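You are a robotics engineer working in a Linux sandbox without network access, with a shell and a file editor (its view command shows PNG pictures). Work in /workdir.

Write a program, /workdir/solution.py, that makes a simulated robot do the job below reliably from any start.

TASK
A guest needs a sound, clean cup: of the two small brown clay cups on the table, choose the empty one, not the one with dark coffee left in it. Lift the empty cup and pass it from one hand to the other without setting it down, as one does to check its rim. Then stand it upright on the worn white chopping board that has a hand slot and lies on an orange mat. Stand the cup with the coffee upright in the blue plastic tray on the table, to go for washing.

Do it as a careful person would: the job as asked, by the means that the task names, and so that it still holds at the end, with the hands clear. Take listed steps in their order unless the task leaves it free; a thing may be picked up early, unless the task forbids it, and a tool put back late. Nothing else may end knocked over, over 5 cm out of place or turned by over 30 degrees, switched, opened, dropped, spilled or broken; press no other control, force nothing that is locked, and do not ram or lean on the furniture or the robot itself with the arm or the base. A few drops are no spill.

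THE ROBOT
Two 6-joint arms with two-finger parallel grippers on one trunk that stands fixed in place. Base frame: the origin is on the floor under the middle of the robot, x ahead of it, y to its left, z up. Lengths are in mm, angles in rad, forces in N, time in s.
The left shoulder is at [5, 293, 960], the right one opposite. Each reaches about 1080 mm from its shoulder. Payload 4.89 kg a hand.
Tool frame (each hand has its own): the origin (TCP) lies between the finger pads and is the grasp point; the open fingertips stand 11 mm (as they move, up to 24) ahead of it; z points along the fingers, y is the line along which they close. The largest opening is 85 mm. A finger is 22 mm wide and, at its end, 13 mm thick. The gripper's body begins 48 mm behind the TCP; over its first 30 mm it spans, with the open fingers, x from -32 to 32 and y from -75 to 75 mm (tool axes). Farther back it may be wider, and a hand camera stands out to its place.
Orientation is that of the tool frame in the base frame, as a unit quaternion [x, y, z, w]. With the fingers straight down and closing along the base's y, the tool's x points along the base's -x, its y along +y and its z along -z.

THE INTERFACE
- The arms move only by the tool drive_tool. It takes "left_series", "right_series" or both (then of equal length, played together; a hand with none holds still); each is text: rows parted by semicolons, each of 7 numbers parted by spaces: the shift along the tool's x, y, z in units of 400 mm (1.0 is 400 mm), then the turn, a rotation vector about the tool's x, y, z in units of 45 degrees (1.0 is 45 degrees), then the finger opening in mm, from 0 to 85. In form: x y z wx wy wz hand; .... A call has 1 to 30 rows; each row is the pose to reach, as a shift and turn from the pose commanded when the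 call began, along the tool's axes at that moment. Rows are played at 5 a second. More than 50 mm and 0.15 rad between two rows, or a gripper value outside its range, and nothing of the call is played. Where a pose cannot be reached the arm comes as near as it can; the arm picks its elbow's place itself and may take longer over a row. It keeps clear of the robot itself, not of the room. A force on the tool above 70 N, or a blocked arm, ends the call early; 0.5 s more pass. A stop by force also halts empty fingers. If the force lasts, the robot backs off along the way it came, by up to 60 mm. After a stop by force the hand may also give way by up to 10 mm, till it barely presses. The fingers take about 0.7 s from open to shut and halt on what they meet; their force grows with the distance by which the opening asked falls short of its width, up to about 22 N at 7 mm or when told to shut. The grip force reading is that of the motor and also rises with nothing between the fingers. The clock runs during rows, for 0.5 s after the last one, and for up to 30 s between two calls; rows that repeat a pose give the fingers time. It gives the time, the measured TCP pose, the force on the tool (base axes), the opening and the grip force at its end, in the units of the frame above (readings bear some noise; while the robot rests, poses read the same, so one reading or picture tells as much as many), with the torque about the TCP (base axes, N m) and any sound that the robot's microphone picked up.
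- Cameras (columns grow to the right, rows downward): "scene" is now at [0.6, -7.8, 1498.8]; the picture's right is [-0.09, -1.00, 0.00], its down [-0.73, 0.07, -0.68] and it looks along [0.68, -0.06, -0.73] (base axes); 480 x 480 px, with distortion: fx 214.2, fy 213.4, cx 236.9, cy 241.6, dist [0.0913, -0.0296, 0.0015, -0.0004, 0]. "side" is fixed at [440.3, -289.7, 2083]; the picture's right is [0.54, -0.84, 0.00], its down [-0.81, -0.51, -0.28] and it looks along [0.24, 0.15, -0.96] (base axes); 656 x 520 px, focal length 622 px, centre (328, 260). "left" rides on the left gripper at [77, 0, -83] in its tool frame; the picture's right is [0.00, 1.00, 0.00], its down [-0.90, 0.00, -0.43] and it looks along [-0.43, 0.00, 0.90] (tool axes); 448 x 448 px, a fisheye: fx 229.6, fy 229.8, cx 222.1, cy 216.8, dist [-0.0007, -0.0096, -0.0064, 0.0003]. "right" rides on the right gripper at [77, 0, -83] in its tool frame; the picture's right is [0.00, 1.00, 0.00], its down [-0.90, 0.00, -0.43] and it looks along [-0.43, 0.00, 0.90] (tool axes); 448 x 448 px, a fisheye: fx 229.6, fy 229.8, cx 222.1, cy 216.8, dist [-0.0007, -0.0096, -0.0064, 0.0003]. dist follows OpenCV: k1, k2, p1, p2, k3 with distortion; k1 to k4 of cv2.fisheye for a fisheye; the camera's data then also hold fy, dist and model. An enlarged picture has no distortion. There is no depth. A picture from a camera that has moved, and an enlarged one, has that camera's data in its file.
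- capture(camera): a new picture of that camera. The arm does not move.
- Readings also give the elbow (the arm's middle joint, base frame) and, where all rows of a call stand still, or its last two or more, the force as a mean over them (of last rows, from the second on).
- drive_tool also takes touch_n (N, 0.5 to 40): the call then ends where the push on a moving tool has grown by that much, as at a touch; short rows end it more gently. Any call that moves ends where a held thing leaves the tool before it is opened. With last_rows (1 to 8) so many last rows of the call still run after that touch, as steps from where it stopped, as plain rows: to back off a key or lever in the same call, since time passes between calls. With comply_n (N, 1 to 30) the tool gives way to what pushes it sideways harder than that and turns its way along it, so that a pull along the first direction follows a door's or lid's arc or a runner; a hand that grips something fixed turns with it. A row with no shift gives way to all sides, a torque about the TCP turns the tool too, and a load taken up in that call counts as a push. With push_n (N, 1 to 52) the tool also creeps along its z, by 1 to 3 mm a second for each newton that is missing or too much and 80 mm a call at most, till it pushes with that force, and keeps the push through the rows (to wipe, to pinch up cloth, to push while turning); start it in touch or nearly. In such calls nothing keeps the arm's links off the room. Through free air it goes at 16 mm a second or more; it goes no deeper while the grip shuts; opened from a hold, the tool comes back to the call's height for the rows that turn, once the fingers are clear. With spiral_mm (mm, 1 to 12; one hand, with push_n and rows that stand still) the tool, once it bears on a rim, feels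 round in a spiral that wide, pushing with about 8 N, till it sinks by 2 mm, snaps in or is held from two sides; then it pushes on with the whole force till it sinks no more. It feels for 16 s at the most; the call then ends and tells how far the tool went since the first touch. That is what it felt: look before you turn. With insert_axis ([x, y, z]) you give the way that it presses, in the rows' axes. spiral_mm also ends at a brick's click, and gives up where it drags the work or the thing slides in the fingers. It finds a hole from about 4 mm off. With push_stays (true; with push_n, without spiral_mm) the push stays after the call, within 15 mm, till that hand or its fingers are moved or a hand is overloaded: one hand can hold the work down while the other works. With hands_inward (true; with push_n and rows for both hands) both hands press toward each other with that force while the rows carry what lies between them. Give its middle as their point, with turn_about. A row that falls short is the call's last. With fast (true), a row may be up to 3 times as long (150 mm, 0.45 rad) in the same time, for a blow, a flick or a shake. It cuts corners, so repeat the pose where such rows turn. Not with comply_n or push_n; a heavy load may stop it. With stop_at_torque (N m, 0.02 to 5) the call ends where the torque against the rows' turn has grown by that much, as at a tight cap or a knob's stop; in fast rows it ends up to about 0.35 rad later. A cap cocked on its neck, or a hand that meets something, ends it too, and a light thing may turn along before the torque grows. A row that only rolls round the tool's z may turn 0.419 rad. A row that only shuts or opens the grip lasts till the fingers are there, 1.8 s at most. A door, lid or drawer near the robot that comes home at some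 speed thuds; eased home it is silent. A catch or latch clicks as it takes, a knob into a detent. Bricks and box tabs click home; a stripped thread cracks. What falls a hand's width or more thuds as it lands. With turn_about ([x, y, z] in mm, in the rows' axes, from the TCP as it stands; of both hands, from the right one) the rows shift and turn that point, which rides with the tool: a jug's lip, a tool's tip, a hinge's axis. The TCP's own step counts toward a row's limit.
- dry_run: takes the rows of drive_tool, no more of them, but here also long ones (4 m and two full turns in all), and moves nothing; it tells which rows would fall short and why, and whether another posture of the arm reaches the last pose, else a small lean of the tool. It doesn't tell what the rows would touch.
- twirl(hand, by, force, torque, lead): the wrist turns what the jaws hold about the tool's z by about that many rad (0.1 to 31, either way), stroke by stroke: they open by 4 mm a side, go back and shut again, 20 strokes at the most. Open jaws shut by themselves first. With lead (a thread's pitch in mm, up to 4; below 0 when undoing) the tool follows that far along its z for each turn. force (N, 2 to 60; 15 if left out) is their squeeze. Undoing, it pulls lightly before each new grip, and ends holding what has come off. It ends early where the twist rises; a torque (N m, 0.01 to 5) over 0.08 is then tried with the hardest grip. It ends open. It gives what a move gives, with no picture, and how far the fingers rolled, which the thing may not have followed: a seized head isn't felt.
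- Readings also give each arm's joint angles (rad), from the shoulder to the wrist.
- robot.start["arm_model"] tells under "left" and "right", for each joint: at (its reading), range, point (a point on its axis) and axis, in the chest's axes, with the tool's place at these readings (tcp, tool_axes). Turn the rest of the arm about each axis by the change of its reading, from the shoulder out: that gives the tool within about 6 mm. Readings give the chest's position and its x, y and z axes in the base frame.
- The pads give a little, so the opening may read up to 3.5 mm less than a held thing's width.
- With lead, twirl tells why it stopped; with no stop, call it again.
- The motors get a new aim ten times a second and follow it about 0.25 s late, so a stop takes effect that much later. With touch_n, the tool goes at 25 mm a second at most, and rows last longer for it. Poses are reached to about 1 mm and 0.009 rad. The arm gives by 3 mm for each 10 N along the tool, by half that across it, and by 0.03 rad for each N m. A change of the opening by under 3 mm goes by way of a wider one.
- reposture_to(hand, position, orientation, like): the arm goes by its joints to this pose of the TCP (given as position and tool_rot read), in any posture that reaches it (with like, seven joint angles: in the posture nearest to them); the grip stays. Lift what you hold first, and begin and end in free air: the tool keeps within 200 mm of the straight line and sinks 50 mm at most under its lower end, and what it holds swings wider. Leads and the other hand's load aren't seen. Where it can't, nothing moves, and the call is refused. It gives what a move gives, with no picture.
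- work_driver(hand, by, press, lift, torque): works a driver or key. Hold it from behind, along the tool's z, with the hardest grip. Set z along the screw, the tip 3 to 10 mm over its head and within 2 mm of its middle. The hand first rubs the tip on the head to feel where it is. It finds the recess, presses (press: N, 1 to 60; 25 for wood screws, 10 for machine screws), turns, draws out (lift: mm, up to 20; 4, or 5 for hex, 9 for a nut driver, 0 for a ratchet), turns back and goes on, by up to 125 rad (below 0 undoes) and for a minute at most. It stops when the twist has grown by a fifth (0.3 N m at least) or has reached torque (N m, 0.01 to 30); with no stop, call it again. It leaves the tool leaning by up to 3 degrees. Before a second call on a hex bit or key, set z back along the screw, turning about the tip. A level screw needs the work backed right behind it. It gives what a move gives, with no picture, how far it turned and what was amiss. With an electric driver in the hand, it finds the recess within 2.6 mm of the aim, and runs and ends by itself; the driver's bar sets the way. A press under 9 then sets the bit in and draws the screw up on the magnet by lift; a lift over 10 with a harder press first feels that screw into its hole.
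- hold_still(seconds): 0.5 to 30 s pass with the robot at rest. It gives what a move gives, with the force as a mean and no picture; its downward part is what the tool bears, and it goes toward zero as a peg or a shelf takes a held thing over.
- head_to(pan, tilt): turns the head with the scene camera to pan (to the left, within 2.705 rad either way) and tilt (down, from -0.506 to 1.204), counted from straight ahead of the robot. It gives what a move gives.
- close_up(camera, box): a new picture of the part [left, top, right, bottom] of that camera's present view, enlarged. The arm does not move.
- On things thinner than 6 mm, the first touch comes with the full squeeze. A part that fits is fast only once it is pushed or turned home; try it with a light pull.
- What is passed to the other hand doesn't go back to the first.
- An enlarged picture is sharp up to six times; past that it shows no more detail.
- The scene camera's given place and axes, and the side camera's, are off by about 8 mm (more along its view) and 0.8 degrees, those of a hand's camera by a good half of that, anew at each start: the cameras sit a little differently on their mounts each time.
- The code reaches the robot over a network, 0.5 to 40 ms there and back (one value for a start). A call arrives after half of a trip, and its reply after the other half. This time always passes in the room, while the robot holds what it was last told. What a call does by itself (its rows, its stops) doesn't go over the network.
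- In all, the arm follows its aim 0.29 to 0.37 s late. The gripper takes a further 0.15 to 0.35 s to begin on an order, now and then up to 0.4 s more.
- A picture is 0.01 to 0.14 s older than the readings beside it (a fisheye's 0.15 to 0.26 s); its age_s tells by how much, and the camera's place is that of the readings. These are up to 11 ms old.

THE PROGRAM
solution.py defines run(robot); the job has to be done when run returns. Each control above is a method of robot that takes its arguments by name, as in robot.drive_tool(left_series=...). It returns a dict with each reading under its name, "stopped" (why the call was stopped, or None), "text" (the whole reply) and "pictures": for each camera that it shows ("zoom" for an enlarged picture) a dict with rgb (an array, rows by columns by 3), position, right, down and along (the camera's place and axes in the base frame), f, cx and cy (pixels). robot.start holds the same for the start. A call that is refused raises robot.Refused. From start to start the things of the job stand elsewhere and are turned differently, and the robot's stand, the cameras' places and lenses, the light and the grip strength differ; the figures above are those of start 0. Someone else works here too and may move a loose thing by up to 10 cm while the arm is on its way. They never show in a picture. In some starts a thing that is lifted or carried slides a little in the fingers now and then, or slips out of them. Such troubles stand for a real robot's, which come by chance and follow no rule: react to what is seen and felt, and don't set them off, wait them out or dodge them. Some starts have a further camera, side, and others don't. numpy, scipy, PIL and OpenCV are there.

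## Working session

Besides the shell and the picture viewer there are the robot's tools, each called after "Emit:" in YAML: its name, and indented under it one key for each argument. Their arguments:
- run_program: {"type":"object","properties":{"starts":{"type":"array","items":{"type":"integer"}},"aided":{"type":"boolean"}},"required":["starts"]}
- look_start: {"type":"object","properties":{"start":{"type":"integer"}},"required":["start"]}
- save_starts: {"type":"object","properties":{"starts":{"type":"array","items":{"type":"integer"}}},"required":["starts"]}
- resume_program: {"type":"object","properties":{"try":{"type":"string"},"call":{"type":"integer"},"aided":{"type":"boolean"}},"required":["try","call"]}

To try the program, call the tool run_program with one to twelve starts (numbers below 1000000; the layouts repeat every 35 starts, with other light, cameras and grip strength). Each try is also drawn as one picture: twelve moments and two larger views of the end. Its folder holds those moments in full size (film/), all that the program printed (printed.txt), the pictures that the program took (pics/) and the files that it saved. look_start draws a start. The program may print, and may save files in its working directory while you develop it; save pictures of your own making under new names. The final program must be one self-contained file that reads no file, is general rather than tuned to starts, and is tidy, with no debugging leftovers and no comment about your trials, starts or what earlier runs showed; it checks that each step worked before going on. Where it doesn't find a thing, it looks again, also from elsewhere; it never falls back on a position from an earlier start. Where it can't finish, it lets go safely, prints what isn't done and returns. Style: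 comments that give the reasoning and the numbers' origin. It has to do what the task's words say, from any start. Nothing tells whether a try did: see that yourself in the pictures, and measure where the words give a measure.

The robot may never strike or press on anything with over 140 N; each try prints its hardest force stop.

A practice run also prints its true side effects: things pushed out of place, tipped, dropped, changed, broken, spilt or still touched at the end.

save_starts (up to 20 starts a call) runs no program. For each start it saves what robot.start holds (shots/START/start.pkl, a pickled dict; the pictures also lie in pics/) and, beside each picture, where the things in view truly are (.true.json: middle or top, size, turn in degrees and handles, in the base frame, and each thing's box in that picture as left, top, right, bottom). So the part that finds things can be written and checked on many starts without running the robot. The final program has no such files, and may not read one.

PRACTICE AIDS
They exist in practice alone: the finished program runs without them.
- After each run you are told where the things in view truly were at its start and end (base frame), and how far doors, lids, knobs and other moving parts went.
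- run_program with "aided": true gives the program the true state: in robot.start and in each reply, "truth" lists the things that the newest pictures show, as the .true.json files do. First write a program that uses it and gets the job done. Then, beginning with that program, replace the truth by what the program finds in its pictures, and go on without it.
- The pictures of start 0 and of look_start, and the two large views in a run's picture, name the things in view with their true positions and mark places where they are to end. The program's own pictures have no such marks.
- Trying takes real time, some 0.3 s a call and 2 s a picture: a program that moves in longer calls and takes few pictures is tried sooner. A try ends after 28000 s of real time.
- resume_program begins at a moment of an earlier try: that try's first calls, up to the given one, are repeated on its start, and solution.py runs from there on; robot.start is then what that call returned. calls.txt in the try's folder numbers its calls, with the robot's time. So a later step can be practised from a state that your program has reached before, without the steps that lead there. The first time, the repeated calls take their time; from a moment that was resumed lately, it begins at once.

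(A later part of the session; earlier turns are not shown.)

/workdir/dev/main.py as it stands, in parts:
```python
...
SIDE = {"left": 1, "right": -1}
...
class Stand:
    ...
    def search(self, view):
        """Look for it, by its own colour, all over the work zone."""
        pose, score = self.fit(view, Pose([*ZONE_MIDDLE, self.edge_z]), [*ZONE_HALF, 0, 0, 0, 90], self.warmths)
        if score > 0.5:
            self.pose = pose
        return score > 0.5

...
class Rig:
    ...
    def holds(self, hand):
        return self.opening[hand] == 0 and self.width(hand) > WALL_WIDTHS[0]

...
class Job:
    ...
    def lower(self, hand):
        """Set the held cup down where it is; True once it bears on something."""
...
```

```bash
        down = Pose(self.standing(cup.p).p, levelled(cup).R) * self.held[hand].inverse()
        # A slide may bring the foot down sooner than reckoned, so all of it goes by touch:
        # 3 N is about the cup's weight. The last part is slow, and reaches 20 too far.
        if rig.tool(hand).p[2] > down.p[2] + 30 and rig.feel(hand, down.shifted(12 * UP), 25.0, 3.0):
            return True
        return rig.feel(hand, down.shifted(-20 * UP), 10.0, 3.0)

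    def withdraw(self, hand):
        """Draw the open fingers out along the wall, to 45 over the rim."""
        self.held.pop(hand, None)
        self.rig.move({hand: self.rig.tool(hand).backed(DEPTH[EMPTY] + 45)}, 60.0)

    def deliver(self, hand, kind):
        """Stand the held cup in the middle of its goal, which may be moved meanwhile."""
        rig, stand = self.rig, self.goal[kind]
        for _ in range(14):
            view = rig.view(hand)
            cup = self.check_grip(hand, [view])
            in_view, to = stand.follow(view, 0.1), stand.pose.p
            if apart(cup.p, to) < 25:
                break
            # Tall things stand beyond the goals, so a cup that is far out is first drawn back.
            far_out = cup.p[0] > to[0] + 60 and stand.margin(cup.p) < -LIP_R
            self.leg(hand, kind, np.array([to[0] + 30, *cup.p[1:]]) if far_out else to)
        else:
            in_view = False
        if not in_view:
            raise Setback(f"the {stand.name} isn't under the {kind}")
        if not self.lower(hand):
            raise Setback(f"the {kind} didn't touch down")
        self.cups[kind] = self.standing((rig.tool(hand) * self.held[hand]).p)
        rig.fingers(hand, AJAR)
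        self.withdraw(hand)
        if not (self.sight(hand, kind) and self.arrived(kind)):
            raise Setback(f"the {kind} doesn't stand on the {stand.name}")

    def free_hands(self):
        """After a setback: draw empty hands out, then set down what is still held."""
        rig = self.rig
        rig.reading = rig.robot.hold_still(seconds=1.0)     # till a sliding cup has come to rest
        for hand in sorted(SIDE, key=lambda h: h in self.held and rig.holds(h)):
            if hand in self.held and rig.holds(hand) and not any(map(rig.holds, set(SIDE) - {hand})):
                self.lower(hand)
            if rig.tool(hand).p[2] < TABLE_Z + 200:
                rig.fingers(hand, AJAR)
                self.withdraw(hand)

    # ---- the steps in order

    def serve(self, kind):
        """Get one cup from where it stands to its goal."""
        # The hand on the board's side ends with the empty cup. The other starts with it.
        giver, taker = sorted(SIDE, key=lambda h: SIDE[h] * (self.board.pose.p - self.tray.pose.p)[1])
        hand = taker if kind == EMPTY else giver
        if kind == EMPTY and not self.passed:
            self.pick(giver, kind, -SWING, PASSING_HEIGHT)
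            self.hand_over(giver, taker)
        else:       # once passed, the empty cup stays with the second hand
            self.pick(hand, kind, 0.0, CLEARANCE[kind])
        self.deliver(hand, kind)
        self.todo.remove(kind)

    def work(self):
        """Each round looks at the table and does the first step that isn't done."""
        troubles, tangled = (Setback, self.rig.robot.Refused), False
        for rounds_left in range(ROUNDS, -1, -1):
            try:
                if tangled:
                    self.free_hands()
                    tangled = False
                self.calibrate()
                self.survey()
                self.todo = [kind for kind in (EMPTY, COFFEE) if not self.arrived(kind)]
                if not (self.todo and rounds_left):
                    return
                self.serve(self.todo[0])
            except troubles as trouble:
                print("Setback:", trouble)
                tangled = True


def run(robot):
    job = Job(robot)
    job.work()
    if not job.passed:
        print("Not done: the empty cup wasn't passed from hand to hand.")
    for kind in job.todo:
        print(f"Not done: the {kind} isn't known to stand on the {job.goal[kind].name}.")
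    if not job.todo:
        print("Done.")
EOF
python3 - <<'EOF'
s=open('/workdir/dev/debug.py').read()
s=s.replace("('calibrate', 'survey', 'pick', 'take', 'hand_over', 'deliver', 'lower', 'let_go', 'free_hands', 'work')","('survey', 'pick', 'take', 'hand_over', 'deliver', 'lower', 'free_hands', 'work')")
s=s.replace("_wrap(globals(), 'fit_cup', lambda r, *a: L('  fit', r[0].p, _err(r[0]), 'q%.2f' % r[1]))","_Q = []\n_wrap(globals(), 'fit_cup', lambda r, *a: _Q.append('%.2f' % r[1]))\n_wrap(Job, 'identify', lambda r, *a: L('  id', r[1], r[2].p, _err(r[2]), 'q%.2f' % r[0]))\n_wrap(Job, 'survey', lambda r, s: L('  surveyed', [(k, _err(c)) for k, c in s.cups.items()]))")
s=s.replace("_wrap(globals(), 'coffee_share', lambda r, *a: L('      coffee %.2f' % r))\n","")
s=s.replace("_wrap(Stand, 'fit', _stand)","_fit = Stand.fit\ndef _f(s, *a):\n    r = _fit(s, *a); _Q.append('%.2f' % r[1]); return r\nStand.fit = _f\n_wrap(Stand, 'follow', lambda r, s, *a: _stand((s.pose, float(_Q[-1])), s, _Q[-2]))\n_wrap(Stand, 'search', lambda r, s, *a: s.pose and _stand((s.pose, float(_Q[-1])), s, 'search'))")
s=s.replace("if t else '', 'q%.2f' % r[1])","if t else '', 'q%.2f' % r[1], *a)")
s=s.replace("_wrap(Job, 'held_cup', lambda r, s, h, v: L('      depth %.1f' % s.grip_depth(h), 'cup in tool', s.held[h].p, 'axis in base', r.R[:, 2] * 57.3))","_cg = Job.check_grip\ndef _g(s, h, v):\n    try: return _cg(s, h, v)\n    finally:\n        c = s.rig.tool(h) * s.held[h]; L('  grip', h, len(v), _err(c), 'depth %.0f' % (BEAD - (c.inverse() * s.rig.tool(h).backed(-TIP)).p[2]), _Q[-2:])\nJob.check_grip = _g")
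s=s.replace("F{out.get(h+'_mean force', out[h+'_force'])} T{out[h+'_wrist_torque']}","g{out[h+'_finger_force']:.0f} F{np.array(out[h+'_force'])}")
open('/workdir/dev/debug.py','w').write(s)
EOF
cat dev/main.py dev/debug.py > solution.py; python3 -c "
import runpy; runpy.run_path('solution.py')"; python3 -m pyflakes dev/main.py 2>&1 | head
```

```text
python3.13: No module named pyflakes
```

```bash
cd /workdir && python3 - <<'EOF'
s=open('dev/main.py').read()
s=s.replace("""        for hand in sorted(SIDE, key=lambda h: h in self.held and rig.holds(h)):
            if hand in self.held and rig.holds(hand) and not any(map(rig.holds, set(SIDE) - {hand})):
                self.lower(hand)
""","""        # Of two hands on the cup, the one that had it first has the proven grip.
        keeper = next((hand for hand in self.held if rig.holds(hand)), None)
        for hand in sorted(SIDE, key=lambda h: h == keeper):
            if hand == keeper:
                self.lower(hand)
""")
open('dev/main.py','w').write(s)
EOF
cat dev/main.py dev/debug.py > solution.py
cat > dev/lg.py <<'EOF'
import sys,re,glob
# short digest of a run's log
for r in sys.argv[1:]:
    for d in sorted(glob.glob(r)):
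        L=open(d+'/log.txt').read().split('\n'); print('==',d,[l for l in L if l.startswith('    #')][-1].split()[:2])
        ids=[l for l in L if l.startswith('  id')]; 
        def err(l): return [float(x) for x in re.search(r'err \[([^\]]*)\]',l).group(1).split()] if 'err [' in l else [0,0,0]
        t=[float(l.split('q')[-1]) for l in ids if sum(x*x for x in err(l))<55**2]; f=[float(l.split('q')[-1]) for l in ids if sum(x*x for x in err(l))>=55**2]
        g=[l for l in L if l.startswith('  grip ')]
        print('  true q',sorted(t)[:3],'false q',sorted(f)[-2:],'grip err max %.0f'%max([sum(x*x for x in err(l))**.5 for l in g] or [0]),'min depth',min([int(re.search(r'depth (-?\d+)',l).group(1)) for l in g] or [0]),
          'max tilt',max([int(x) for l in L if l.startswith('    #') for x in re.findall(r'\]t(\d+)',l)] or [0]),'stand err %.0f'%max([sum(x*x for x in err(l))**.5 for l in L if l.startswith('  stand') and 'search' not in l] or [0]))
        for l in L:
            if l.startswith('!!') or 'sound' in l: print('  ',l[:170])
EOF
```

```text
(no output)
```

Emit:
run_program:
  starts: [7,11,12]
  aided: true

```text
start 7: the program ran to its end; ended at 184 s after 119 calls; force stops 0; side effects: none; picture: runs/012_start7/film.png
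truly, at the start (base frame, mm): clay salsa cup middle [604.0, 45.0, 926.0], turned -42.0 degrees; worn chopping board top [724.0, 373.0, 911.0], turned -93.0 degrees; clay salsa cup middle [797.0, -23.0, 926.0], turned -107.0 degrees; plastic tray middle [685.0, -361.0, 914.0], turned -1.0 degrees; worn chopping board middle [724.0, 373.0, 906.0], turned -93.0 degrees
truly, at the end (base frame, mm): clay salsa cup middle [722.0, 378.0, 937.0], turned -5.0 degrees; worn chopping board top [724.0, 373.0, 911.0], turned -93.0 degrees; clay salsa cup middle [671.0, -364.0, 930.0], turned -108.0 degrees; plastic tray middle [685.0, -361.0, 914.0], turned -1.0 degrees; non-slip mat middle [758.0, 488.0, 901.0], turned -85.0 degrees; worn chopping board middle [724.0, 373.0, 906.0], turned -93.0 degrees; fourth table drawer middle [734.0, -515.0, 782.0], slid to 0.0 (shut 0.0, open 330.0); second table drawer middle [734.0, 635.0, 782.0], slid to 0.0 (shut 0.0, open 330.0); plum tomato middle [822.0, 784.0, 929.0]; kitchen timer dial middle [910.0, -670.0, 948.0], turned to 0.0 degrees (shut 0.0, open 355.0)
truly, parts that move: fourth table drawer slides from 0 (shut) to 330 (open) mm: 0 at the start, 0 to 0 on the way, 0 at the end; second table drawer slides from 0 (shut) to 330 (open) mm: 0 at the start, 0 to 0 on the way, 0 at the end; kitchen timer dial turns from 0 (shut) to 355 (open) degrees: 0 at the start, 0 to 0 on the way, 0 at the end; third table drawer slides from 0 (shut) to 330 (open) mm: 0 at the start, 0 to 0 on the way, 0 at the end; tortilla press lever turns from -1 (shut) to 112 (open) degrees: 112 at the start, 112 to 112 on the way, 112 at the end; kitchen scale tare button slides from 0 (shut) to 2 (open) mm: -0 at the start, -0 to -0 on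 the way, -0 at the end
Setback: the cup has slid too far in the right hand
Done.

start 11: the program ran to its end; ended at 134 s after 84 calls; force stops 0; side effects: none; picture: runs/012_start11/film.png
truly, at the start (base frame, mm): clay salsa cup middle [712.0, -26.0, 926.0], turned 4.0 degrees; worn chopping board top [724.0, 373.0, 911.0], turned -93.0 degrees; clay salsa cup middle [751.0, -149.0, 926.0], turned 173.0 degrees; plastic tray middle [700.0, -410.0, 914.0], turned -90.0 degrees; worn chopping board middle [724.0, 373.0, 906.0], turned -93.0 degrees; third table drawer middle [734.0, 60.0, 782.0], slid to 0.0 (shut 0.0, open 330.0); non-slip mat middle [758.0, 488.0, 901.0], turned -85.0 degrees
truly, at the end (base frame, mm): clay salsa cup middle [724.0, 367.0, 937.0], turned 40.0 degrees; worn chopping board top [724.0, 373.0, 911.0], turned -93.0 degrees; clay salsa cup middle [694.0, -417.0, 930.0], turned 174.0 degrees; plastic tray middle [700.0, -410.0, 914.0], turned -90.0 degrees; non-slip mat middle [758.0, 488.0, 901.0], turned -85.0 degrees; worn chopping board middle [724.0, 373.0, 906.0], turned -93.0 degrees; fourth table drawer middle [734.0, -515.0, 782.0], slid to 0.0 (shut 0.0, open 330.0); second table drawer middle [734.0, 635.0, 782.0], slid to 0.0 (shut 0.0, open 330.0); plum tomato middle [822.0, 784.0, 929.0]; kitchen timer dial middle [910.0, -670.0, 948.0], turned to 0.0 degrees (shut 0.0, open 355.0)
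truly, parts that move: third table drawer slides from 0 (shut) to 330 (open) mm: 0 at the start, 0 to 0 on the way, 0 at the end; fourth table drawer slides from 0 (shut) to 330 (open) mm: 0 at the start, 0 to 0 on the way, 0 at the end; second table drawer slides from 0 (shut) to 330 (open) mm: 0 at the start, 0 to 0 on the way, 0 at the end; kitchen timer dial turns from 0 (shut) to 355 (open) degrees: 0 at the start, 0 to 0 on the way, 0 at the end; tortilla press lever turns from -1 (shut) to 112 (open) degrees: 112 at the start, 112 to 112 on the way, 112 at the end
Done.

start 12: the program ran to its end; ended at 141 s after 87 calls; force stops 0; side effects: none; picture: runs/012_start12/film.png
truly, at the start (base frame, mm): clay salsa cup middle [568.0, -81.0, 926.0], turned -176.0 degrees; worn chopping board top [674.0, 323.0, 911.0], turned -93.0 degrees; clay salsa cup middle [714.0, -124.0, 926.0], turned -66.0 degrees; plastic tray middle [650.0, -460.0, 914.0], turned -90.0 degrees; tortilla press lever middle [920.0, -201.0, 1170.0], turned to 112.0 degrees (shut -1.0, open 112.0); worn chopping board middle [674.0, 323.0, 906.0], turned -93.0 degrees
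truly, at the end (base frame, mm): clay salsa cup middle [672.0, 328.0, 937.0], turned -153.0 degrees; worn chopping board top [674.0, 323.0, 911.0], turned -93.0 degrees; clay salsa cup middle [646.0, -462.0, 930.0], turned -65.0 degrees; plastic tray middle [650.0, -460.0, 914.0], turned -90.0 degrees; non-slip mat middle [708.0, 438.0, 901.0], turned -85.0 degrees; worn chopping board middle [674.0, 323.0, 906.0], turned -93.0 degrees; plum tomato middle [772.0, 734.0, 929.0]; fourth table drawer middle [684.0, -565.0, 782.0], slid to 0.0 (shut 0.0, open 330.0); second table drawer middle [684.0, 585.0, 782.0], slid to 0.0 (shut 0.0, open 330.0); plum tomato middle [758.0, 803.0, 930.0]; kitchen timer dial middle [860.0, -720.0, 948.0], turned to 0.0 degrees (shut 0.0, open 355.0); kitchen timer middle [860.0, -720.0, 917.0], turned -90.0 degrees
truly, parts that move: tortilla press lever turns from -1 (shut) to 112 (open) degrees: 112 at the start, 112 to 112 on the way, 112 at the end; fourth table drawer slides from 0 (shut) to 330 (open) mm: 0 at the start, 0 to 0 on the way, 0 at the end; second table drawer slides from 0 (shut) to 330 (open) mm: 0 at the start, 0 to 0 on the way, 0 at the end; kitchen timer dial turns from 0 (shut) to 355 (open) degrees: 0 at the start, 0 to 0 on the way, 0 at the end; third table drawer slides from 0 (shut) to 330 (open) mm: 0 at the start, 0 to 0 on the way, 0 at the end
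Done.
```

```bash
cd /workdir && python3 dev/lg.py 'runs/012_*'; grep -B12 -A8 '^!!' runs/012_start7/log.txt | cut -c1-150 | head -30; echo; awk '/deliver right coffee/{f=1} f' runs/012_start11/log.txt | cut -c1-150 | head -22; grep surveyed runs/012_*/log.txt | cut -c1-190 | sed 's/tilt[^)]*//g' | awk 'NR%3==1'
```

```text
== runs/012_start11 ['#79', 't130.9']
  true q [0.37, 0.4, 0.58] false q [0.52, 0.52] grip err max 3 min depth 23 max tilt 5 stand err 9
== runs/012_start12 ['#82', 't138.5']
  true q [0.62, 0.65, 0.67] false q [0.42, 0.49] grip err max 4 min depth 18 max tilt 4 stand err 6
== runs/012_start7 ['#114', 't181.6']
  true q [0.29, 0.32, 0.49] false q [0.39, 0.43] grip err max 5 min depth 2 max tilt 11 stand err 21
   !! pick the cup has slid too far in the right hand
> pick right empty cup -18.0 65.0
  bearing -118
    #15 t16.0 r[ 527   -7 1050] w31.6 g0 F[0.6 0.1 0.3] [604, 45, 926]t0 [797, -23, 926]t0   
  id empty cup [601.5  44.5 949. ] err [-2.5 -0.5  0. ] tilt 0.0/0 q0.80
    #17 t18.1 r[552   0 994] w31.6 g0 F[0.5 0.7 0.1] [604, 45, 926]t0 [797, -23, 926]t0   
  id empty cup [601.2  44.  949. ] err [-2.8 -1.   0. ] tilt 0.0/0 q0.66
> take right
    #19 t22.1 r[576   6 946] w31.6 g0 F[ 0.  -0.7  0. ] [604, 45, 926]t0 [797, -23, 926]t0 touch  
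    #20 t23.6 r[577   6 945] w31.6 g0 F[-0.6  0.2  0.7] [604, 45, 926]t0 [797, -23, 926]t0   
    #21 t26.1 r[577   6 945] w8.2 g30 F[ 0.  -0.9  0.5] [603, 44, 927]t2 [797, -23, 926]t0   
    #22 t28.6 r[ 578    7 1010] w5.5 g28 F[ 0.5  0.1 -2.2] [603, 50, 957]t11 [797, -23, 926]t0   
  grip right 1 err [ 2.3  2.3 -3.2] tilt 11.9/11 depth 2 ['0.03', '0.84']
!! pick the cup has slid too far in the right hand
> free_hands
    #24 t30.6  [603, 50, 957]t11 [797, -23, 926]t0   
> lower right
    #25 t32.9 r[574   1 982] w5.5 g28 F[ 0.3  0.3 -1.8] [602, 54, 939]t1 [797, -23, 926]t0 touch  
    #26 t35.2 r[575   0 968] w5.5 g28 F[ 0.1  0.1 -0.3] [604, 53, 926]t1 [797, -23, 926]t0 touch stopped in row 9 (right hand): the force on the tool 
    #27 t37.7 r[575   0 968] w32.0 g0 F[-0.7 -0.4 -0.1] [604, 53, 926]t0 [797, -23, 926]t0   
    #28 t40.2 r[ 536  -21 1032] w32.0 g0 F[ 0.3 -0.7  0.6] [604, 53, 926]t0 [797, -23, 926]t0   
> survey

> deliver right coffee cup
  grip right 1 err [-1.   0.7 -0.1] tilt 0.0/1 depth 23 ['0.78', '0.68']
  stand tray [ 693.8 -415.7  929. ] err [-6.2 -5.7] q0.19 0.14
    #68 t108.2 r[ 695 -178  967] w6.7 g34 F[ 0.7  0.  -3.4] [724, 367, 937]t0 [744, -177, 941]t1   
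  grip right 1 err [-0.5 -0.   0.5] tilt 0.0/1 depth 23 ['0.54', '0.54']
  stand tray [ 693.8 -415.7  929. ] err [-6.2 -5.7] q0.24 0.15
    #70 t113.1 r[ 658 -358  970] w6.7 g34 F[-0.1 -0.1 -3. ] [724, 367, 937]t0 [707, -358, 945]t1   
  grip right 1 err [-0.6  0.7 -0.2] tilt 0.0/1 depth 23 ['0.93', '0.93']
  stand tray [ 693.8 -415.7  929. ] err [-6.2 -5.7] q0.59 0.59
    #72 t116.1 r[ 646 -416  971] w6.7 g34 F[-0.3  0.2 -3.9] [724, 367, 937]t0 [695, -416, 946]t1   
  grip right 1 err [-0.8  0.   0.2] tilt 0.3/1 depth 23 ['0.91', '0.91']
  stand tray [ 703.9 -410.1  929. ] err [ 3.9 -0.1] q0.56 0.42
> lower right
    #74 t119.8 r[ 645 -417  956] w6.7 g34 F[-0.6 -0.1 -2. ] [724, 367, 937]t0 [694, -417, 930]t1 touch stopped in row 11 (right hand): the force on th
    #75 t122.2 r[ 645 -418  955] w32.3 g0 F[-0.6  0.2 -0.5] [724, 367, 937]t0 [694, -417, 930]t0   
    #76 t124.7 r[ 619 -417 1028] w32.3 g0 F[ 0.7 -0.6 -0.3] [724, 367, 937]t0 [694, -417, 930]t0   
  id coffee cup [ 693.8 -416.2  953. ] err [-0.2  0.8  0. ] tilt 0.0/0 q0.85
> survey
    #78 t129.9 l[ 540  540 1150] w32.0 g0 F[ 0.  -0.5  0. ] r[ 541 -541 1150] w32.3 g0 F[ 0.  -0.6  0.4] [724, 367, 937]t0 [694, -417, 930]t0   
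    #79 t130.9  [724, 367, 937]t0 [694, -417, 930]t0   
  stand chopping board [729.  380.3 911. ] err [5.  7.3] q0.91 search
  stand tray [ 698.1 -397.2  929. ] err [-1.9 12.8] q0.74 search
runs/012_start11/log.txt:  surveyed [('empty cup', 'err [-5.6 -9.3  0. ] ), ('coffee cup', 'err [-7.1 -8.8  0. ] )]
runs/012_start12/log.txt:  surveyed [('empty cup', 'err [-2.9  5.2  0. ] ), ('coffee cup', 'err [-1.4  4.3  0. ] )]
runs/012_start7/log.txt:  surveyed [('empty cup', 'err [-0.8  0.6  0. ] ), ('coffee cup', 'err [ 0.5 -3.7  0. ] )]
runs/012_start7/log.txt:  surveyed [('empty cup', 'err [-5.5  0.3  0. ] ), ('coffee cup', 'err [ 2.1 -5.5  0. ] )]
```

```bash
cd /workdir; wc -l dev/main.py dev/debug.py; cat dev/main.py
```

```text
  832 dev/main.py
   76 dev/debug.py
  908 total
"""Pass the empty clay cup from hand to hand onto the board; stand the coffee cup in the tray.

The cups are wider (104 mm) than the grippers open (85 mm), so a hand pinches the wall: one
finger inside, one outside, leaning as the wall flares. Things are found by fitting outlines
of known size to the pictures. Lengths are in mm, angles in degrees, forces in N.
"""
import cv2
import numpy as np
from scipy.spatial.transform import Rotation

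UP = np.array([0.0, 0.0, 1.0])
SIDE = {"left": 1, "right": -1}
EMPTY, COFFEE = "empty cup", "coffee cup"

# The table top, and the part of it (middle, half sizes) that the arms can work on.
TABLE_Z = 900.0
ZONE_MIDDLE, ZONE_HALF = np.array([700.0, 0.0]), np.array([280.0, 780.0])

# The cup, as measured in side and top views. Its lip is a round bead on a ring; the cup's
# frame sits in the middle of that ring, z up.
RING_R, BEAD = 48.3, 3.2
LIP_R, LIP_Z = RING_R + BEAD, 49.0
FOOT_R = 33.0
WALL_LEAN = 20.0        # the wall's flare: pads leaning so hold the cup level
WALL_WIDTHS = (3, 13)   # grip readings on the wall: 6 to 9 thick, less the pads' give
COFFEE_DEPTH = 26.0     # the coffee's surface lies this far under the ring
CUP_SEEN = 0.47         # lip scores: a cup in plain view has 0.55 to 0.9, a clay plate 0.4

# The pinch. The fingertips stand 24 ahead of the TCP when shut. They go as deep as they can,
# since a deep grip outlasts a slide: nearly the pad's 37 mm, but short of the coffee.
TIP = 24.0
DEPTH = {EMPTY: 32.0, COFFEE: 25.0}
LEAST_DEPTH = 11.0      # with less than this left, the cup is put down and gripped anew
MOST_TILT = 20.0        # likewise at this tilt; the coffee would reach the lip at 30
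AJAR = 32.0             # leaves 12 of play on each side of the wall
HOVER = 25.0            # fingertips this far over the rim for the last look
# Two hands on opposite walls would meet at the knuckles. Swung this far about their
# closing axes, one back and one forward, they pass each other.
SWING = 18.0

# A cup that slips tips about the pinch till its foot, 80 away, lands: from 15 up that is 11
# degrees, which spills nothing. So the cups travel this far over whatever is under them.
CLEARANCE = {EMPTY: 25.0, COFFEE: 15.0}
PASSING_HEIGHT = 65.0   # for the hand-over the cup is plainly in the air, over its own height
LEG = 110.0             # the grip is checked after about this much of the way

ROUNDS = 12             # three do the job; the rest are for setbacks


class Setback(Exception):
    """A step didn't work out; the hands are freed and the table is looked at again."""


# ---------------------------------------------------------------- geometry

class Pose:
    """A frame, or a stack of frames: origin p, axes as the columns of R."""

    def __init__(self, p, R=np.eye(3)):
        self.p, self.R = np.asarray(p, float), np.asarray(R, float)

    def __mul__(self, other):
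        return Pose(self.p + (self.R @ other.p[..., None])[..., 0], self.R @ other.R)

    def inverse(self):
        back = np.swapaxes(self.R, -1, -2)
        return Pose(-(back @ self.p[..., None])[..., 0], back)

    def turn(self, vectors):
        """Rows of directions given in this frame, in the outer frame."""
        return vectors @ np.swapaxes(self.R, -1, -2)

    def place(self, points):
        """Rows of points given in this frame, in the outer frame."""
        return self.turn(points) + self.p[..., None, :]

    def shifted(self, by):
        return Pose(self.p + by, self.R)

    def backed(self, by):
        """A tool pose drawn back along its fingers."""
        return self.shifted(-by * self.R[:, 2])

    def tilt(self):
        return np.degrees(np.arccos(np.clip(self.R[2, 2], -1, 1)))


def nudge(x):
    """The pose for a shift and a rotation vector (six numbers, or rows of six)."""
    x = np.asarray(x, float)
    return Pose(x[..., :3], Rotation.from_rotvec(x[..., 3:], degrees=True).as_matrix())


def unit(v):
    return v / (np.linalg.norm(v, axis=-1, keepdims=True) + 1e-9)


def heading(angle):
    angle = np.radians(angle)
    return np.stack([np.cos(angle), np.sin(angle), 0 * angle], axis=-1)


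def circle(count):
    return heading(np.arange(count) * 360 / count)


def apart(a, b):
    """Distance as seen from above."""
    return np.linalg.norm(a[..., :2] - b[..., :2], axis=-1)


def eased(count):
    """Shares of a way for rows that start and end softly; two more rows let the arm settle."""
    return (1 - np.cos(np.pi * np.minimum(np.arange(1, count + 3) / count, 1))) / 2


def pinch(hand, bearing, swing, depth):
    """The tool's pose in the cup's frame for a pinch of the wall at this bearing."""
    out, lean = heading(bearing), np.radians(WALL_LEAN)
    z = -(np.cos(lean) * UP + np.sin(lean) * out)
    y = SIDE[hand] * (np.cos(lean) * out - np.sin(lean) * UP)
    middle = RING_R * out + BEAD * UP + z * depth / 2
    # The swing turns about the middle of the gripped part, so the pads stay square on the wall.
    return (Pose(middle, np.column_stack([np.cross(y, z), y, z]))
            * nudge([0, 0, 0, 0, swing, 0])).backed(TIP - depth / 2)


def bearing_of(tool, cup):
    """Where on the cup the tool is, as a bearing in the cup's frame."""
    x, y, _ = (cup.inverse() * tool.backed(-TIP / 2)).p
    return np.degrees(np.arctan2(y, x))


def levelled(cup):
    """The cup's frame turned upright the shortest way."""
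    return Pose(cup.p, Rotation.align_vectors([UP], [cup.R[:, 2]])[0].as_matrix() @ cup.R)


def downward(x, y, z):
    """Fingers straight down, the hand camera on the robot's side of them."""
    return Pose([x, y, z], np.diag([-1.0, 1.0, -1.0]))


def parked(hand):
    """250 over the table and out to the side: clear of all, and out of the scene camera's way."""
    return downward(540, 540 * SIDE[hand], TABLE_Z + 250)


# ---------------------------------------------------------------- vision

class View:
    """A picture in which points of the base frame can be looked up."""

    def __init__(self, picture):
        self.lens = picture
        self.pose = Pose(picture["position"],
                         np.column_stack([picture[k] for k in ("right", "down", "along")]))
        self.rgb = np.asarray(picture["rgb"], np.float32)

    def pixels(self, points):
        """OpenCV's camera models; rays far outside the picture are held at its outside."""
        lens, k = self.lens, self.lens.get("dist")
        x, y, z = np.moveaxis((points - self.pose.p) @ self.pose.R, -1, 0)
        if lens.get("model") == "fisheye":
            r = np.hypot(x, y) + 1e-9
            angle = np.minimum(np.arctan2(r, z), 1.4)
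            s = angle * np.polyval([*k[::-1], 1.0], angle ** 2) / r
            u, v = x * s, y * s
        else:
            u, v = (np.clip(w / np.maximum(z, 1e-3), -1.4, 1.4) for w in (x, y))
            if k is not None:
                r2 = u * u + v * v
                s = np.polyval([k[4], k[1], k[0], 1.0], r2)
                u, v = (u * s + 2 * k[2] * u * v + k[3] * (r2 + 2 * u * u),
                        v * s + 2 * k[3] * u * v + k[2] * (r2 + 2 * v * v))
        return lens["cx"] + lens["f"] * u, lens["cy"] + lens.get("fy", lens["f"]) * v

    def colours(self, points):
        """The colours at rows of points; black outside the picture."""
        u, v = (np.atleast_2d(w).astype(np.float32) for w in self.pixels(points))
        return cv2.remap(self.rgb, u, v, cv2.INTER_LINEAR)


def ramp(value, zero_at, one_at):
    return np.clip((value - zero_at) / (one_at - zero_at), 0, 1)


def warmth(rgb):
    """Over 0.2 on wood and clay, near 0 on the board and on coffee, about -0.1 on the tray."""
    return (rgb[..., 0] - rgb[..., 2]) / (rgb.sum(-1) + 30)


def hue(rgb):
    """0 for red, 1 for yellow: clay has 0.3, the wood 0.4 to 0.55; grey is drawn toward 0.6.

    Neither shade nor a white highlight changes it, so the whole glazed cup reads alike.
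    """
    r, g, b = np.moveaxis(rgb, -1, 0)
    grey = 0.02 * (r + g + b) + 1
    return np.clip((g - b + 0.6 * grey) / (np.maximum(r - b, 0) + grey), 0, 1)


def clayness(rgb):
    """1 on clay, with 0.06 of hue allowed for colour casts; 0 on wood, red things and grey."""
    return ramp(np.abs(hue(rgb) - 0.3), 0.11, 0.06) * ramp(warmth(rgb), 0.08, 0.14)


def best_fit(score, reach, first=2000, rounds=16, count=200, keep=24):
    """The nudge within +-reach that scores best, by differential evolution.

    score(rows, coarse) rates many nudges at once. coarse falls from 1 to 0: edges are first
    sought in a wide band, which finds them from afar, then in a narrow one, which is exact.
    """
    rng = np.random.default_rng(0)
    x = rng.uniform(-1, 1, (first, 6)) * reach
    x[0] = 0
    for k in range(rounds):
        best = x[np.argsort(-score(x, max(0.0, 1 - k / (rounds - 6))))[:keep]]
        a, b, c = best[rng.integers(keep, size=(3, count))]
        bred = (a + best[0]) / 2 if k > 3 else a
        bred = bred + rng.uniform(0.3, 1.0, (count, 1)) * (b - c)
        bred += rng.normal(size=bred.shape) * reach * 0.04 * 0.78 ** k
        x = np.vstack([best, np.clip(bred, -reach, reach)])
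    return best[0]


def mount_error(view, tool):
    """How a hand camera really sits, and the fit's score, from its view of the open fingers.

    The pads' outline is known in the tool frame (22 wide, 6.5 thick, tips 11 ahead of the
    TCP, 85 apart) and shows dark against the table, whose glare eats 1 mm of the tips.
    """
    w = 42.6
    corners = np.array([(-11, w, -20), (-11, w, 10), (10, w, 10), (10, w + 6.5, 10), (10, w + 6.5, 3)])
    points = np.vstack([a + np.linspace(0.15, 0.85, 7)[:, None] * (b - a)
                        for a, b in zip(corners[:-1], corners[1:])])
    out = np.repeat([(-0.7, -0.7, 0), (0, -1, 0), (0.7, 0, 0.7), (0, 1, 0)], 7, axis=0)
    points, out = (np.vstack([v, v * [1, -1, 1]]) for v in (points, out))
    reach = np.array([10, 10, 20, 1, 1, 1.0])   # over three times the stated mounting errors

    def score(x, coarse):
        seen_as, gap = view.pose * nudge(x).inverse() * view.pose.inverse() * tool, 0.6 + 2.5 * coarse
        dark, light = (view.colours(seen_as.place(points + s * gap * out)).max(-1) for s in (-1, 1))
        return np.tanh((light - dark) / 120).mean(-1) - 0.02 * ((x / reach) ** 2).sum(-1)

    x = best_fit(score, reach)
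    return nudge(x), score(x[None], 0.3)[0]


def lip_score(view, cups, gap, out):
    """0 to 1 for each cup: how much of its lip's outline lies on an edge with clay inside.

    out holds the directions of the ring's points to use; gap is the band's half width.
    """
    ring = cups.place(RING_R * out)
    ray = unit(ring - view.pose.p)
    across = unit(np.cross(ray, cups.turn(np.cross(UP, out))))
    along = np.cross(ray, across)
    inner, outer, ahead, behind = (view.colours(ring + BEAD * across + gap * step)
                                   for step in (-across, across, along, -along))
    # Against the table the hue changes, against the cup's own wall only the shade. Each is
    # counted in units of about twice the wood's grain.
    change = np.abs(inner - outer).sum(-1)
    edge = np.hypot((hue(outer) - hue(inner)) / 0.09, change / (inner + outer + 10).sum(-1) / 0.43)
    # An edge that crosses the outline is something else's, and so is that of a black finger.
    edge *= ramp(np.abs(ahead - behind).sum(-1) / (change + 10), 1, 0)
    return (clayness(inner) * ramp(outer.max(-1), 25, 55) * np.tanh(edge)).mean(-1)


def fit_cup(views, guess, reach, pivot=None, pull=0.0, out=circle(64)):
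    """The cup's pose and score. The guess is nudged in the pivot's frame, and pulls back."""
    reach, pivot = np.array(reach, float), pivot or guess
    local = pivot.inverse() * guess
    # The narrowest band is 1.3 pixels, but no less than the hand-made lip is out of round.
    fine = [max(1.1, 1.3 * np.linalg.norm(v.pose.p - guess.p) / v.lens["f"]) for v in views]

    def match(x, coarse):
        cups = pivot * nudge(x) * local
        return np.mean([lip_score(v, cups, gap + 5 * coarse, out) for v, gap in zip(views, fine)], axis=0)

    x = best_fit(lambda x, coarse: match(x, coarse) - pull * ((x / (reach + 1e-6)) ** 2).sum(-1),
                 reach, first=1500 if reach[3:].any() else 300)
    return pivot * nudge(x) * local, match(x[None], 0.3)[0]


def cup_candidates(view, middle, half, most):
    """The likeliest places of standing cups in an area, best first."""
    grid = np.mgrid[-half[0]:half[0]:6.0, -half[1]:half[1]:6.0].reshape(2, -1).T + middle[:2]
    grid = np.column_stack([grid, np.full(len(grid), TABLE_Z + LIP_Z + 3)])
    score = np.concatenate([lip_score(view, Pose(part), 6.0, circle(32))
                            for part in np.array_split(grid, len(grid) // 4000 + 1)])
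    found = []
    while len(found) < most and score.max() > 0.25:
        found.append(grid[score.argmax()])
        score[apart(grid, found[-1]) < 1.5 * LIP_R] = 0
    return found


def kind_of(view, cup):
    """Coffee is black or mirrors grey; in an empty cup the same spot shows red-brown clay."""
    spots = np.vstack([r * circle(24) for r in (8, 16, 24, 30)]) - COFFEE_DEPTH * UP
    eye = (cup.inverse() * Pose(view.pose.p)).p
    at_lip = spots + (eye - spots) * COFFEE_DEPTH / (COFFEE_DEPTH + eye[2])
    clear = np.linalg.norm(at_lip, axis=1) < 38     # the rest is behind the near wall
    rgb = view.colours(cup.place(spots))[0]
    colourless = rgb[:, 0] - rgb[:, 2] < 0.06 * rgb.sum(-1) + 10
    # A dark finger may cover up to half of the spot, so it takes more than that.
    return COFFEE if np.sum(colourless & clear) > 0.65 * np.sum(clear) else EMPTY


class Stand:
    """A rectangular thing that a cup is to stand on or in."""

    def __init__(self, name, size, edge_height, floor_height, warmths):
        self.name, self.half, self.warmths = name, np.array(size) / 2, warmths
        self.edge_z, self.floor_z = TABLE_Z + edge_height, TABLE_Z + floor_height
        self.pose = None

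    def margin(self, points):
        """How far points lie inside the outline; below 0 outside."""
        return np.min(self.half - np.abs((points - self.pose.p) @ self.pose.R)[..., :2], axis=-1)

    def fit(self, view, guess, reach, warmths):
        """The pose and score of the outline: own colour inside it, wood outside.

        Dark and clay-coloured points (hands, cups, the floor) count neither way.
        """
        t = np.linspace(-0.9, 0.9, 10)
        edge = np.array([(s, v, 0) for s in (-1, 1) for v in t] + [(v, s, 0) for s in (-1, 1) for v in t])
        out = np.trunc(edge)
        edge = edge * [*self.half, 0]
        fill = np.vstack([edge[::2] * 0.7, edge[1::4] * 0.3])

        def evidence(points):
            rgb = view.colours(points)
            warm, lit = warmth(rgb), rgb.max(-1) > 100
            own, wood = (warm > warmths[0]) & (warm < warmths[1]), (warm > 0.2) & (hue(rgb) > 0.39)
            return (lit * (1.0 * own - wood)).mean(-1)

        def score(x, coarse):
< truncated lines 345-546 >
...values()) < 0.6:
                    score, kind, cup = self.identify(rig.enlarged(view, point) if enlarge else view, point)
                    if score > best.get(kind, [CUP_SEEN])[0]:
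                        best[kind] = score, cup, enlarge
            return [s.name for s in stands if s not in seen_at] + [k for k in self.todo if k not in best]

        for pan in (0.0, 0.4, -0.4):
            rig.reading = rig.robot.head_to(pan=pan, tilt=0.7)      # 0.7 rad centres the table
            missing = look(rig.view("scene"), ZONE_MIDDLE, ZONE_HALF, True)
            if not missing:
                break
        for hand in SIDE:
            if missing:
                for y in (400, 120):
                    rig.move({hand: downward(620, y * SIDE[hand], TABLE_Z + 280)})
                    missing = look(rig.view(hand), rig.tool(hand).p, (250, 300), False)
                rig.move({hand: parked(hand)})
        if missing:
            raise Setback("not found: " + ", ".join(missing))

        # The scene camera's places are up to 50 off. The parked hands see board and tray within
        # 10, and the two corrections give that of the cups between them.
        stands.sort(key=lambda stand: stand.pose.p[1])
        for hand, stand in zip(("right", "left"), stands):
            stand.follow(rig.view(hand), 0.0)
        right, left = (stand.pose.p - seen_at[stand] for stand in stands)
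        for kind, (_, cup, from_afar) in best.items():
            share = ramp(cup.p[1], *(seen_at[stand][1] for stand in stands))
            self.cups[kind] = cup.shifted(from_afar * (right + share * (left - right)))

    def sight(self, hand, kind):
        """Find a standing cup with the hand camera, up to 140 from where it last stood."""
        view = self.rig.view(hand)
        found = [self.identify(view, point) for point in cup_candidates(view, self.cups[kind].p, (140, 140), 3)]
        found = [(score, cup) for score, seen, cup in found if seen == kind and score > CUP_SEEN]
        if found:
            self.cups[kind] = max(found, key=lambda match: match[0])[1]
        return bool(found)

    def check_grip(self, hand, views):
        """Measure how the cup sits in the hand now; gives its pose in the base frame."""
        if not self.rig.holds(hand):
            raise Setback(f"the cup is no longer in the {hand} hand")
        tool = self.rig.tool(hand)
        # Leave out the part of the lip that the fingers hide; else the fit shrinks away from it.
        x, y, _ = self.held[hand].place(RING_R * circle(64)).T
        options = dict(pivot=tool.backed(-TIP / 2), out=circle(64)[(x > 18) | (np.abs(y) > 60)], pull=0.05)
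        # Between the pads it can slide (tool x, z), swivel (about y) and sag (about x). A fit
        # is good to 5 mm, so the known pose is only given up for a clearly better one.
        cup = tool * self.held[hand]
        stay = fit_cup(views, cup, [3, 3, 4, 2, 2, 0], **options)[1]
        moved, score = fit_cup(views, cup, [14, 3, 28, 30, 35, 0], **options)
        if max(score, stay) < 0.35:
            raise Setback(f"the cup in the {hand} hand can't be made out")
        if score > stay + 0.05:
            cup, self.held[hand] = moved, tool.inverse() * moved
        tips = cup.inverse() * tool.backed(-TIP)
        if BEAD - tips.p[2] < LEAST_DEPTH or cup.tilt() > MOST_TILT:
            raise Setback(f"the cup has slid too far in the {hand} hand")
        return cup

    # ---- handling

    def choose_pinch(self, hand, kind, swing):
        """A pinch that has room and is in reach. The far side, where tall things stand, is never used.

        The empty cup is best taken near the hand's own side, where the hand-over needs it; the
        coffee cup from the robot's side, which keeps the wrist farthest from what is behind it.
        """
        cup, liked = self.cups[kind], 120 if kind == EMPTY else 180

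        def cost(angle):
            # The outer finger and its knuckle reach 135 from the cup's axis at a cup's height,
            # 25 to each side; the fingertip comes down near the table 65 from the axis.
            finger = cup.p + np.outer([55, 75, 95, 115, 135], heading(SIDE[hand] * angle))
            crowding = sum(max(0, LIP_R + 45 - apart(finger, other.p).min())
                           for k, other in self.cups.items() if k != kind)
            crowding += max(0, 30 - np.abs(self.tray.margin(finger[:2])).min())
            return crowding + abs(angle - liked) / 10

        for angle in sorted(range(75, 226, 15), key=cost):
            grip = pinch(hand, SIDE[hand] * angle, swing, DEPTH[kind])
            if self.rig.reaches(hand, cup * grip):
                return grip
        raise Setback(f"the {kind} is out of the {hand} hand's reach")

    def approach(self, hand, kind, swing):
        """Hover over the wall till two looks agree: someone may be moving the cup."""
        rig, hover = self.rig, DEPTH[kind] + HOVER
        rig.opening[hand] = AJAR
        grip, chosen_at = self.choose_pinch(hand, kind, swing), self.cups[kind].p
        back = hover + 60
        for _ in range(9):
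            before = self.cups[kind]
            rig.move({hand: (before * grip).backed(back)})
            if not self.sight(hand, kind):
                if back > hover + 100:
                    break
                back += 60      # a wider view, in which the fingers hide less
                continue
            cup = self.cups[kind]
            if back == hover and apart(cup.p, before.p) < 4:
                return cup, grip
            back = hover
            if apart(cup.p, chosen_at) > 30:
                grip, chosen_at = self.choose_pinch(hand, kind, swing), cup.p
                back = hover + 40   # the hand may have to swing round to another side
        raise Setback(f"the {hand} camera found no {kind} at rest")

    def take(self, hand, cup, grip):
        """From the hover pose, lower the fingers astride the wall and shut them."""
        rig = self.rig
        if rig.feel(hand, cup * grip, 20.0, 2.0) and np.linalg.norm(rig.way(hand, cup * grip)[:3]) > 5:
            raise Setback(f"the {hand} fingers met something on the way down")
        rig.move({hand: cup * grip}, within=2.0)
        rig.fingers(hand, 0.0)
        if not WALL_WIDTHS[0] < rig.width(hand) < WALL_WIDTHS[1]:
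            raise Setback(f"the {hand} fingers missed the cup's wall")
        self.held[hand] = rig.tool(hand).inverse() * cup

    def hold_at(self, hand, point, turn=0.0, speed=60.0):
        """Bring the held cup's frame to a point, level and turned by this much."""
        cup = levelled(self.rig.tool(hand) * self.held[hand])
        there = Pose(point, nudge([0, 0, 0, 0, 0, turn]).R @ cup.R)
        self.rig.move({hand: there * self.held[hand].inverse()}, speed)

    def pick(self, hand, kind, swing, height):
        """Pinch the cup and lift it this far over all that is near."""
        cup, grip = self.approach(hand, kind, swing)
        self.take(hand, cup, grip)
        self.hold_at(hand, [*cup.p[:2], self.ground(kind, cup.p[None])[0] + height + LIP_Z], speed=50.0)
        self.check_grip(hand, [self.rig.view(hand)])

    def meeting_place(self):
        """The nearest spot that both hands reach well, over the table and off the coffee cup."""
        start = self.cups[EMPTY].p
        # No nearer to the robot than the cup or the board's middle, so surely over the table.
        near = min(start[0], self.board.pose.p[0] - 40, 670)
        spots = [np.array([x, y, TABLE_Z + PASSING_HEIGHT + LIP_Z])
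                 for x in np.linspace(near, 680, 4) for y in range(-60, 61, 20)]
        return min(spots, key=lambda s: apart(s, start) + 3 * max(0, 170 - apart(s, self.cups[COFFEE].p)))

    def hand_over(self, giver, taker):
        """The taker pinches the opposite wall; only then does the giver let go."""
        rig, hover, place = self.rig, DEPTH[EMPTY] + HOVER, self.meeting_place()
        cup = rig.tool(giver) * self.held[giver]
        turn = 90 * SIDE[giver] - bearing_of(rig.tool(giver), Pose(cup.p))
        self.hold_at(giver, place, (turn + 180) % 360 - 180, 90.0)
        if self.check_grip(giver, [rig.view(giver)]).tilt() > 5:
            self.hold_at(giver, place)

        rig.opening[taker] = AJAR
        cup = rig.tool(giver) * self.held[giver]
        for back in (hover + 25, hover, hover, hover, hover):
            grip = pinch(taker, bearing_of(rig.tool(giver), cup) + 180, SWING, DEPTH[EMPTY])
            aimed = cup * grip
            rig.move({taker: aimed.backed(back)})
            cup = self.check_grip(giver, [rig.view(giver), rig.view(taker)])
            if back == hover and np.linalg.norm((cup * grip).p - aimed.p) < 4:
                break
        else:
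            raise Setback("the cup doesn't stay still in the hand")
        self.take(taker, cup, grip)
        self.check_grip(taker, [rig.view(taker), rig.view(giver)])

        rig.fingers(giver, AJAR)
        self.passed = rig.holds(taker)
        self.withdraw(giver)
        rig.move({giver: parked(giver)})

    def leg(self, hand, kind, to):
        """Carry the cup toward a point, low over the ground, and stop where that is flat."""
        rig = self.rig
        cup = rig.tool(hand) * self.held[hand]
        length = apart(cup.p, to)
        along = np.linspace(0, length, int(length / 5) + 2)
        points = cup.p + np.outer(along / length, [*(to - cup.p)[:2], 0])
        # Up and down go at 45 degrees, which keeps the flaring wall clear as well as the foot.
        ground = self.ground(kind, points)
        rise = np.max(ground - np.abs(along[:, None] - along), axis=1)
        flat = rise == [self.floor_under(point) for point in points]
        # Stop before each climb too: a cup that has sagged would catch on the obstacle.
        stops = flat & ((along > LEG) | (along > 25) & ~np.append(flat[1:], True))
        end = along[stops].min(initial=length)
        heights = np.maximum(rise + CLEARANCE[kind] + LIP_Z, cup.p[2] - along)
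        if heights[0] > cup.p[2] + 5 or cup.tilt() > 4:
            self.hold_at(hand, [*cup.p[:2], heights[0]])
            cup = rig.tool(hand) * self.held[hand]

        # 14 mm a row is 70 mm/s; eased, that tilts the coffee by under 3 degrees.
        at = end * eased(int(np.clip(np.ceil(end / 14), 5, 28)))
        path = np.column_stack([np.interp(at, along, v) for v in (*points.T[:2], heights)])
        tools = Pose(path, np.repeat([cup.R], len(path), axis=0)) * self.held[hand].inverse()
        rig.play({hand: rig.way(hand, tools)})

    def lower(self, hand):
        """Set the held cup down where it is; True once it bears on something."""
        rig = self.rig
        cup = rig.tool(hand) * self.held[hand]
        down = Pose(self.standing(cup.p).p, levelled(cup).R) * self.held[hand].inverse()
        # A slide may bring the foot down sooner than reckoned, so all of it goes by touch:
        # 3 N is about the cup's weight. The last part is slow, and reaches 20 too far.
        if rig.tool(hand).p[2] > down.p[2] + 30 and rig.feel(hand, down.shifted(12 * UP), 25.0, 3.0):
            return True
        return rig.feel(hand, down.shifted(-20 * UP), 10.0, 3.0)

    def withdraw(self, hand):
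        """Draw the open fingers out along the wall, to 45 over the rim."""
        self.held.pop(hand, None)
        self.rig.move({hand: self.rig.tool(hand).backed(DEPTH[EMPTY] + 45)}, 60.0)

    def deliver(self, hand, kind):
        """Stand the held cup in the middle of its goal, which may be moved meanwhile."""
        rig, stand = self.rig, self.goal[kind]
        for _ in range(14):
            view = rig.view(hand)
            cup = self.check_grip(hand, [view])
            in_view, to = stand.follow(view, 0.1), stand.pose.p
            if apart(cup.p, to) < 25:
                break
            # Tall things stand beyond the goals, so a cup that is far out is first drawn back.
            far_out = cup.p[0] > to[0] + 60 and stand.margin(cup.p) < -LIP_R
            self.leg(hand, kind, np.array([to[0] + 30, *cup.p[1:]]) if far_out else to)
        else:
            in_view = False
        if not in_view:
            raise Setback(f"the {stand.name} isn't under the {kind}")
        if not self.lower(hand):
            raise Setback(f"the {kind} didn't touch down")
        self.cups[kind] = self.standing((rig.tool(hand) * self.held[hand]).p)
        rig.fingers(hand, AJAR)
        self.withdraw(hand)
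        if not (self.sight(hand, kind) and self.arrived(kind)):
            raise Setback(f"the {kind} doesn't stand on the {stand.name}")

    def free_hands(self):
        """After a setback: draw empty hands out, then set down what is still held."""
        rig = self.rig
        rig.reading = rig.robot.hold_still(seconds=1.0)     # till a sliding cup has come to rest
        # Of two hands on the cup, the one that had it first has the proven grip.
        keeper = next((hand for hand in self.held if rig.holds(hand)), None)
        for hand in sorted(SIDE, key=lambda h: h == keeper):
            if hand == keeper:
                self.lower(hand)
            if rig.tool(hand).p[2] < TABLE_Z + 200:
                rig.fingers(hand, AJAR)
                self.withdraw(hand)

    # ---- the steps in order

    def serve(self, kind):
        """Get one cup from where it stands to its goal."""
        # The hand on the board's side ends with the empty cup. The other starts with it.
        giver, taker = sorted(SIDE, key=lambda h: SIDE[h] * (self.board.pose.p - self.tray.pose.p)[1])
        hand = taker if kind == EMPTY else giver
        if kind == EMPTY and not self.passed:
            self.pick(giver, kind, -SWING, PASSING_HEIGHT)
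            self.hand_over(giver, taker)
        else:       # once passed, the empty cup stays with the second hand
            self.pick(hand, kind, 0.0, CLEARANCE[kind])
        self.deliver(hand, kind)
        self.todo.remove(kind)

    def work(self):
        """Each round looks at the table and does the first step that isn't done."""
        troubles, tangled = (Setback, self.rig.robot.Refused), False
        for rounds_left in range(ROUNDS, -1, -1):
            try:
                if tangled:
                    self.free_hands()
                    tangled = False
                self.calibrate()
                self.survey()
                self.todo = [kind for kind in (EMPTY, COFFEE) if not self.arrived(kind)]
                if not (self.todo and rounds_left):
                    return
                self.serve(self.todo[0])
            except troubles as trouble:
                print("Setback:", trouble)
                tangled = True


def run(robot):
    job = Job(robot)
    job.work()
    if not job.passed:
        print("Not done: the empty cup wasn't passed from hand to hand.")
    for kind in job.todo:
        print(f"Not done: the {kind} isn't known to stand on the {job.goal[kind].name}.")
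    if not job.todo:
        print("Done.")
```

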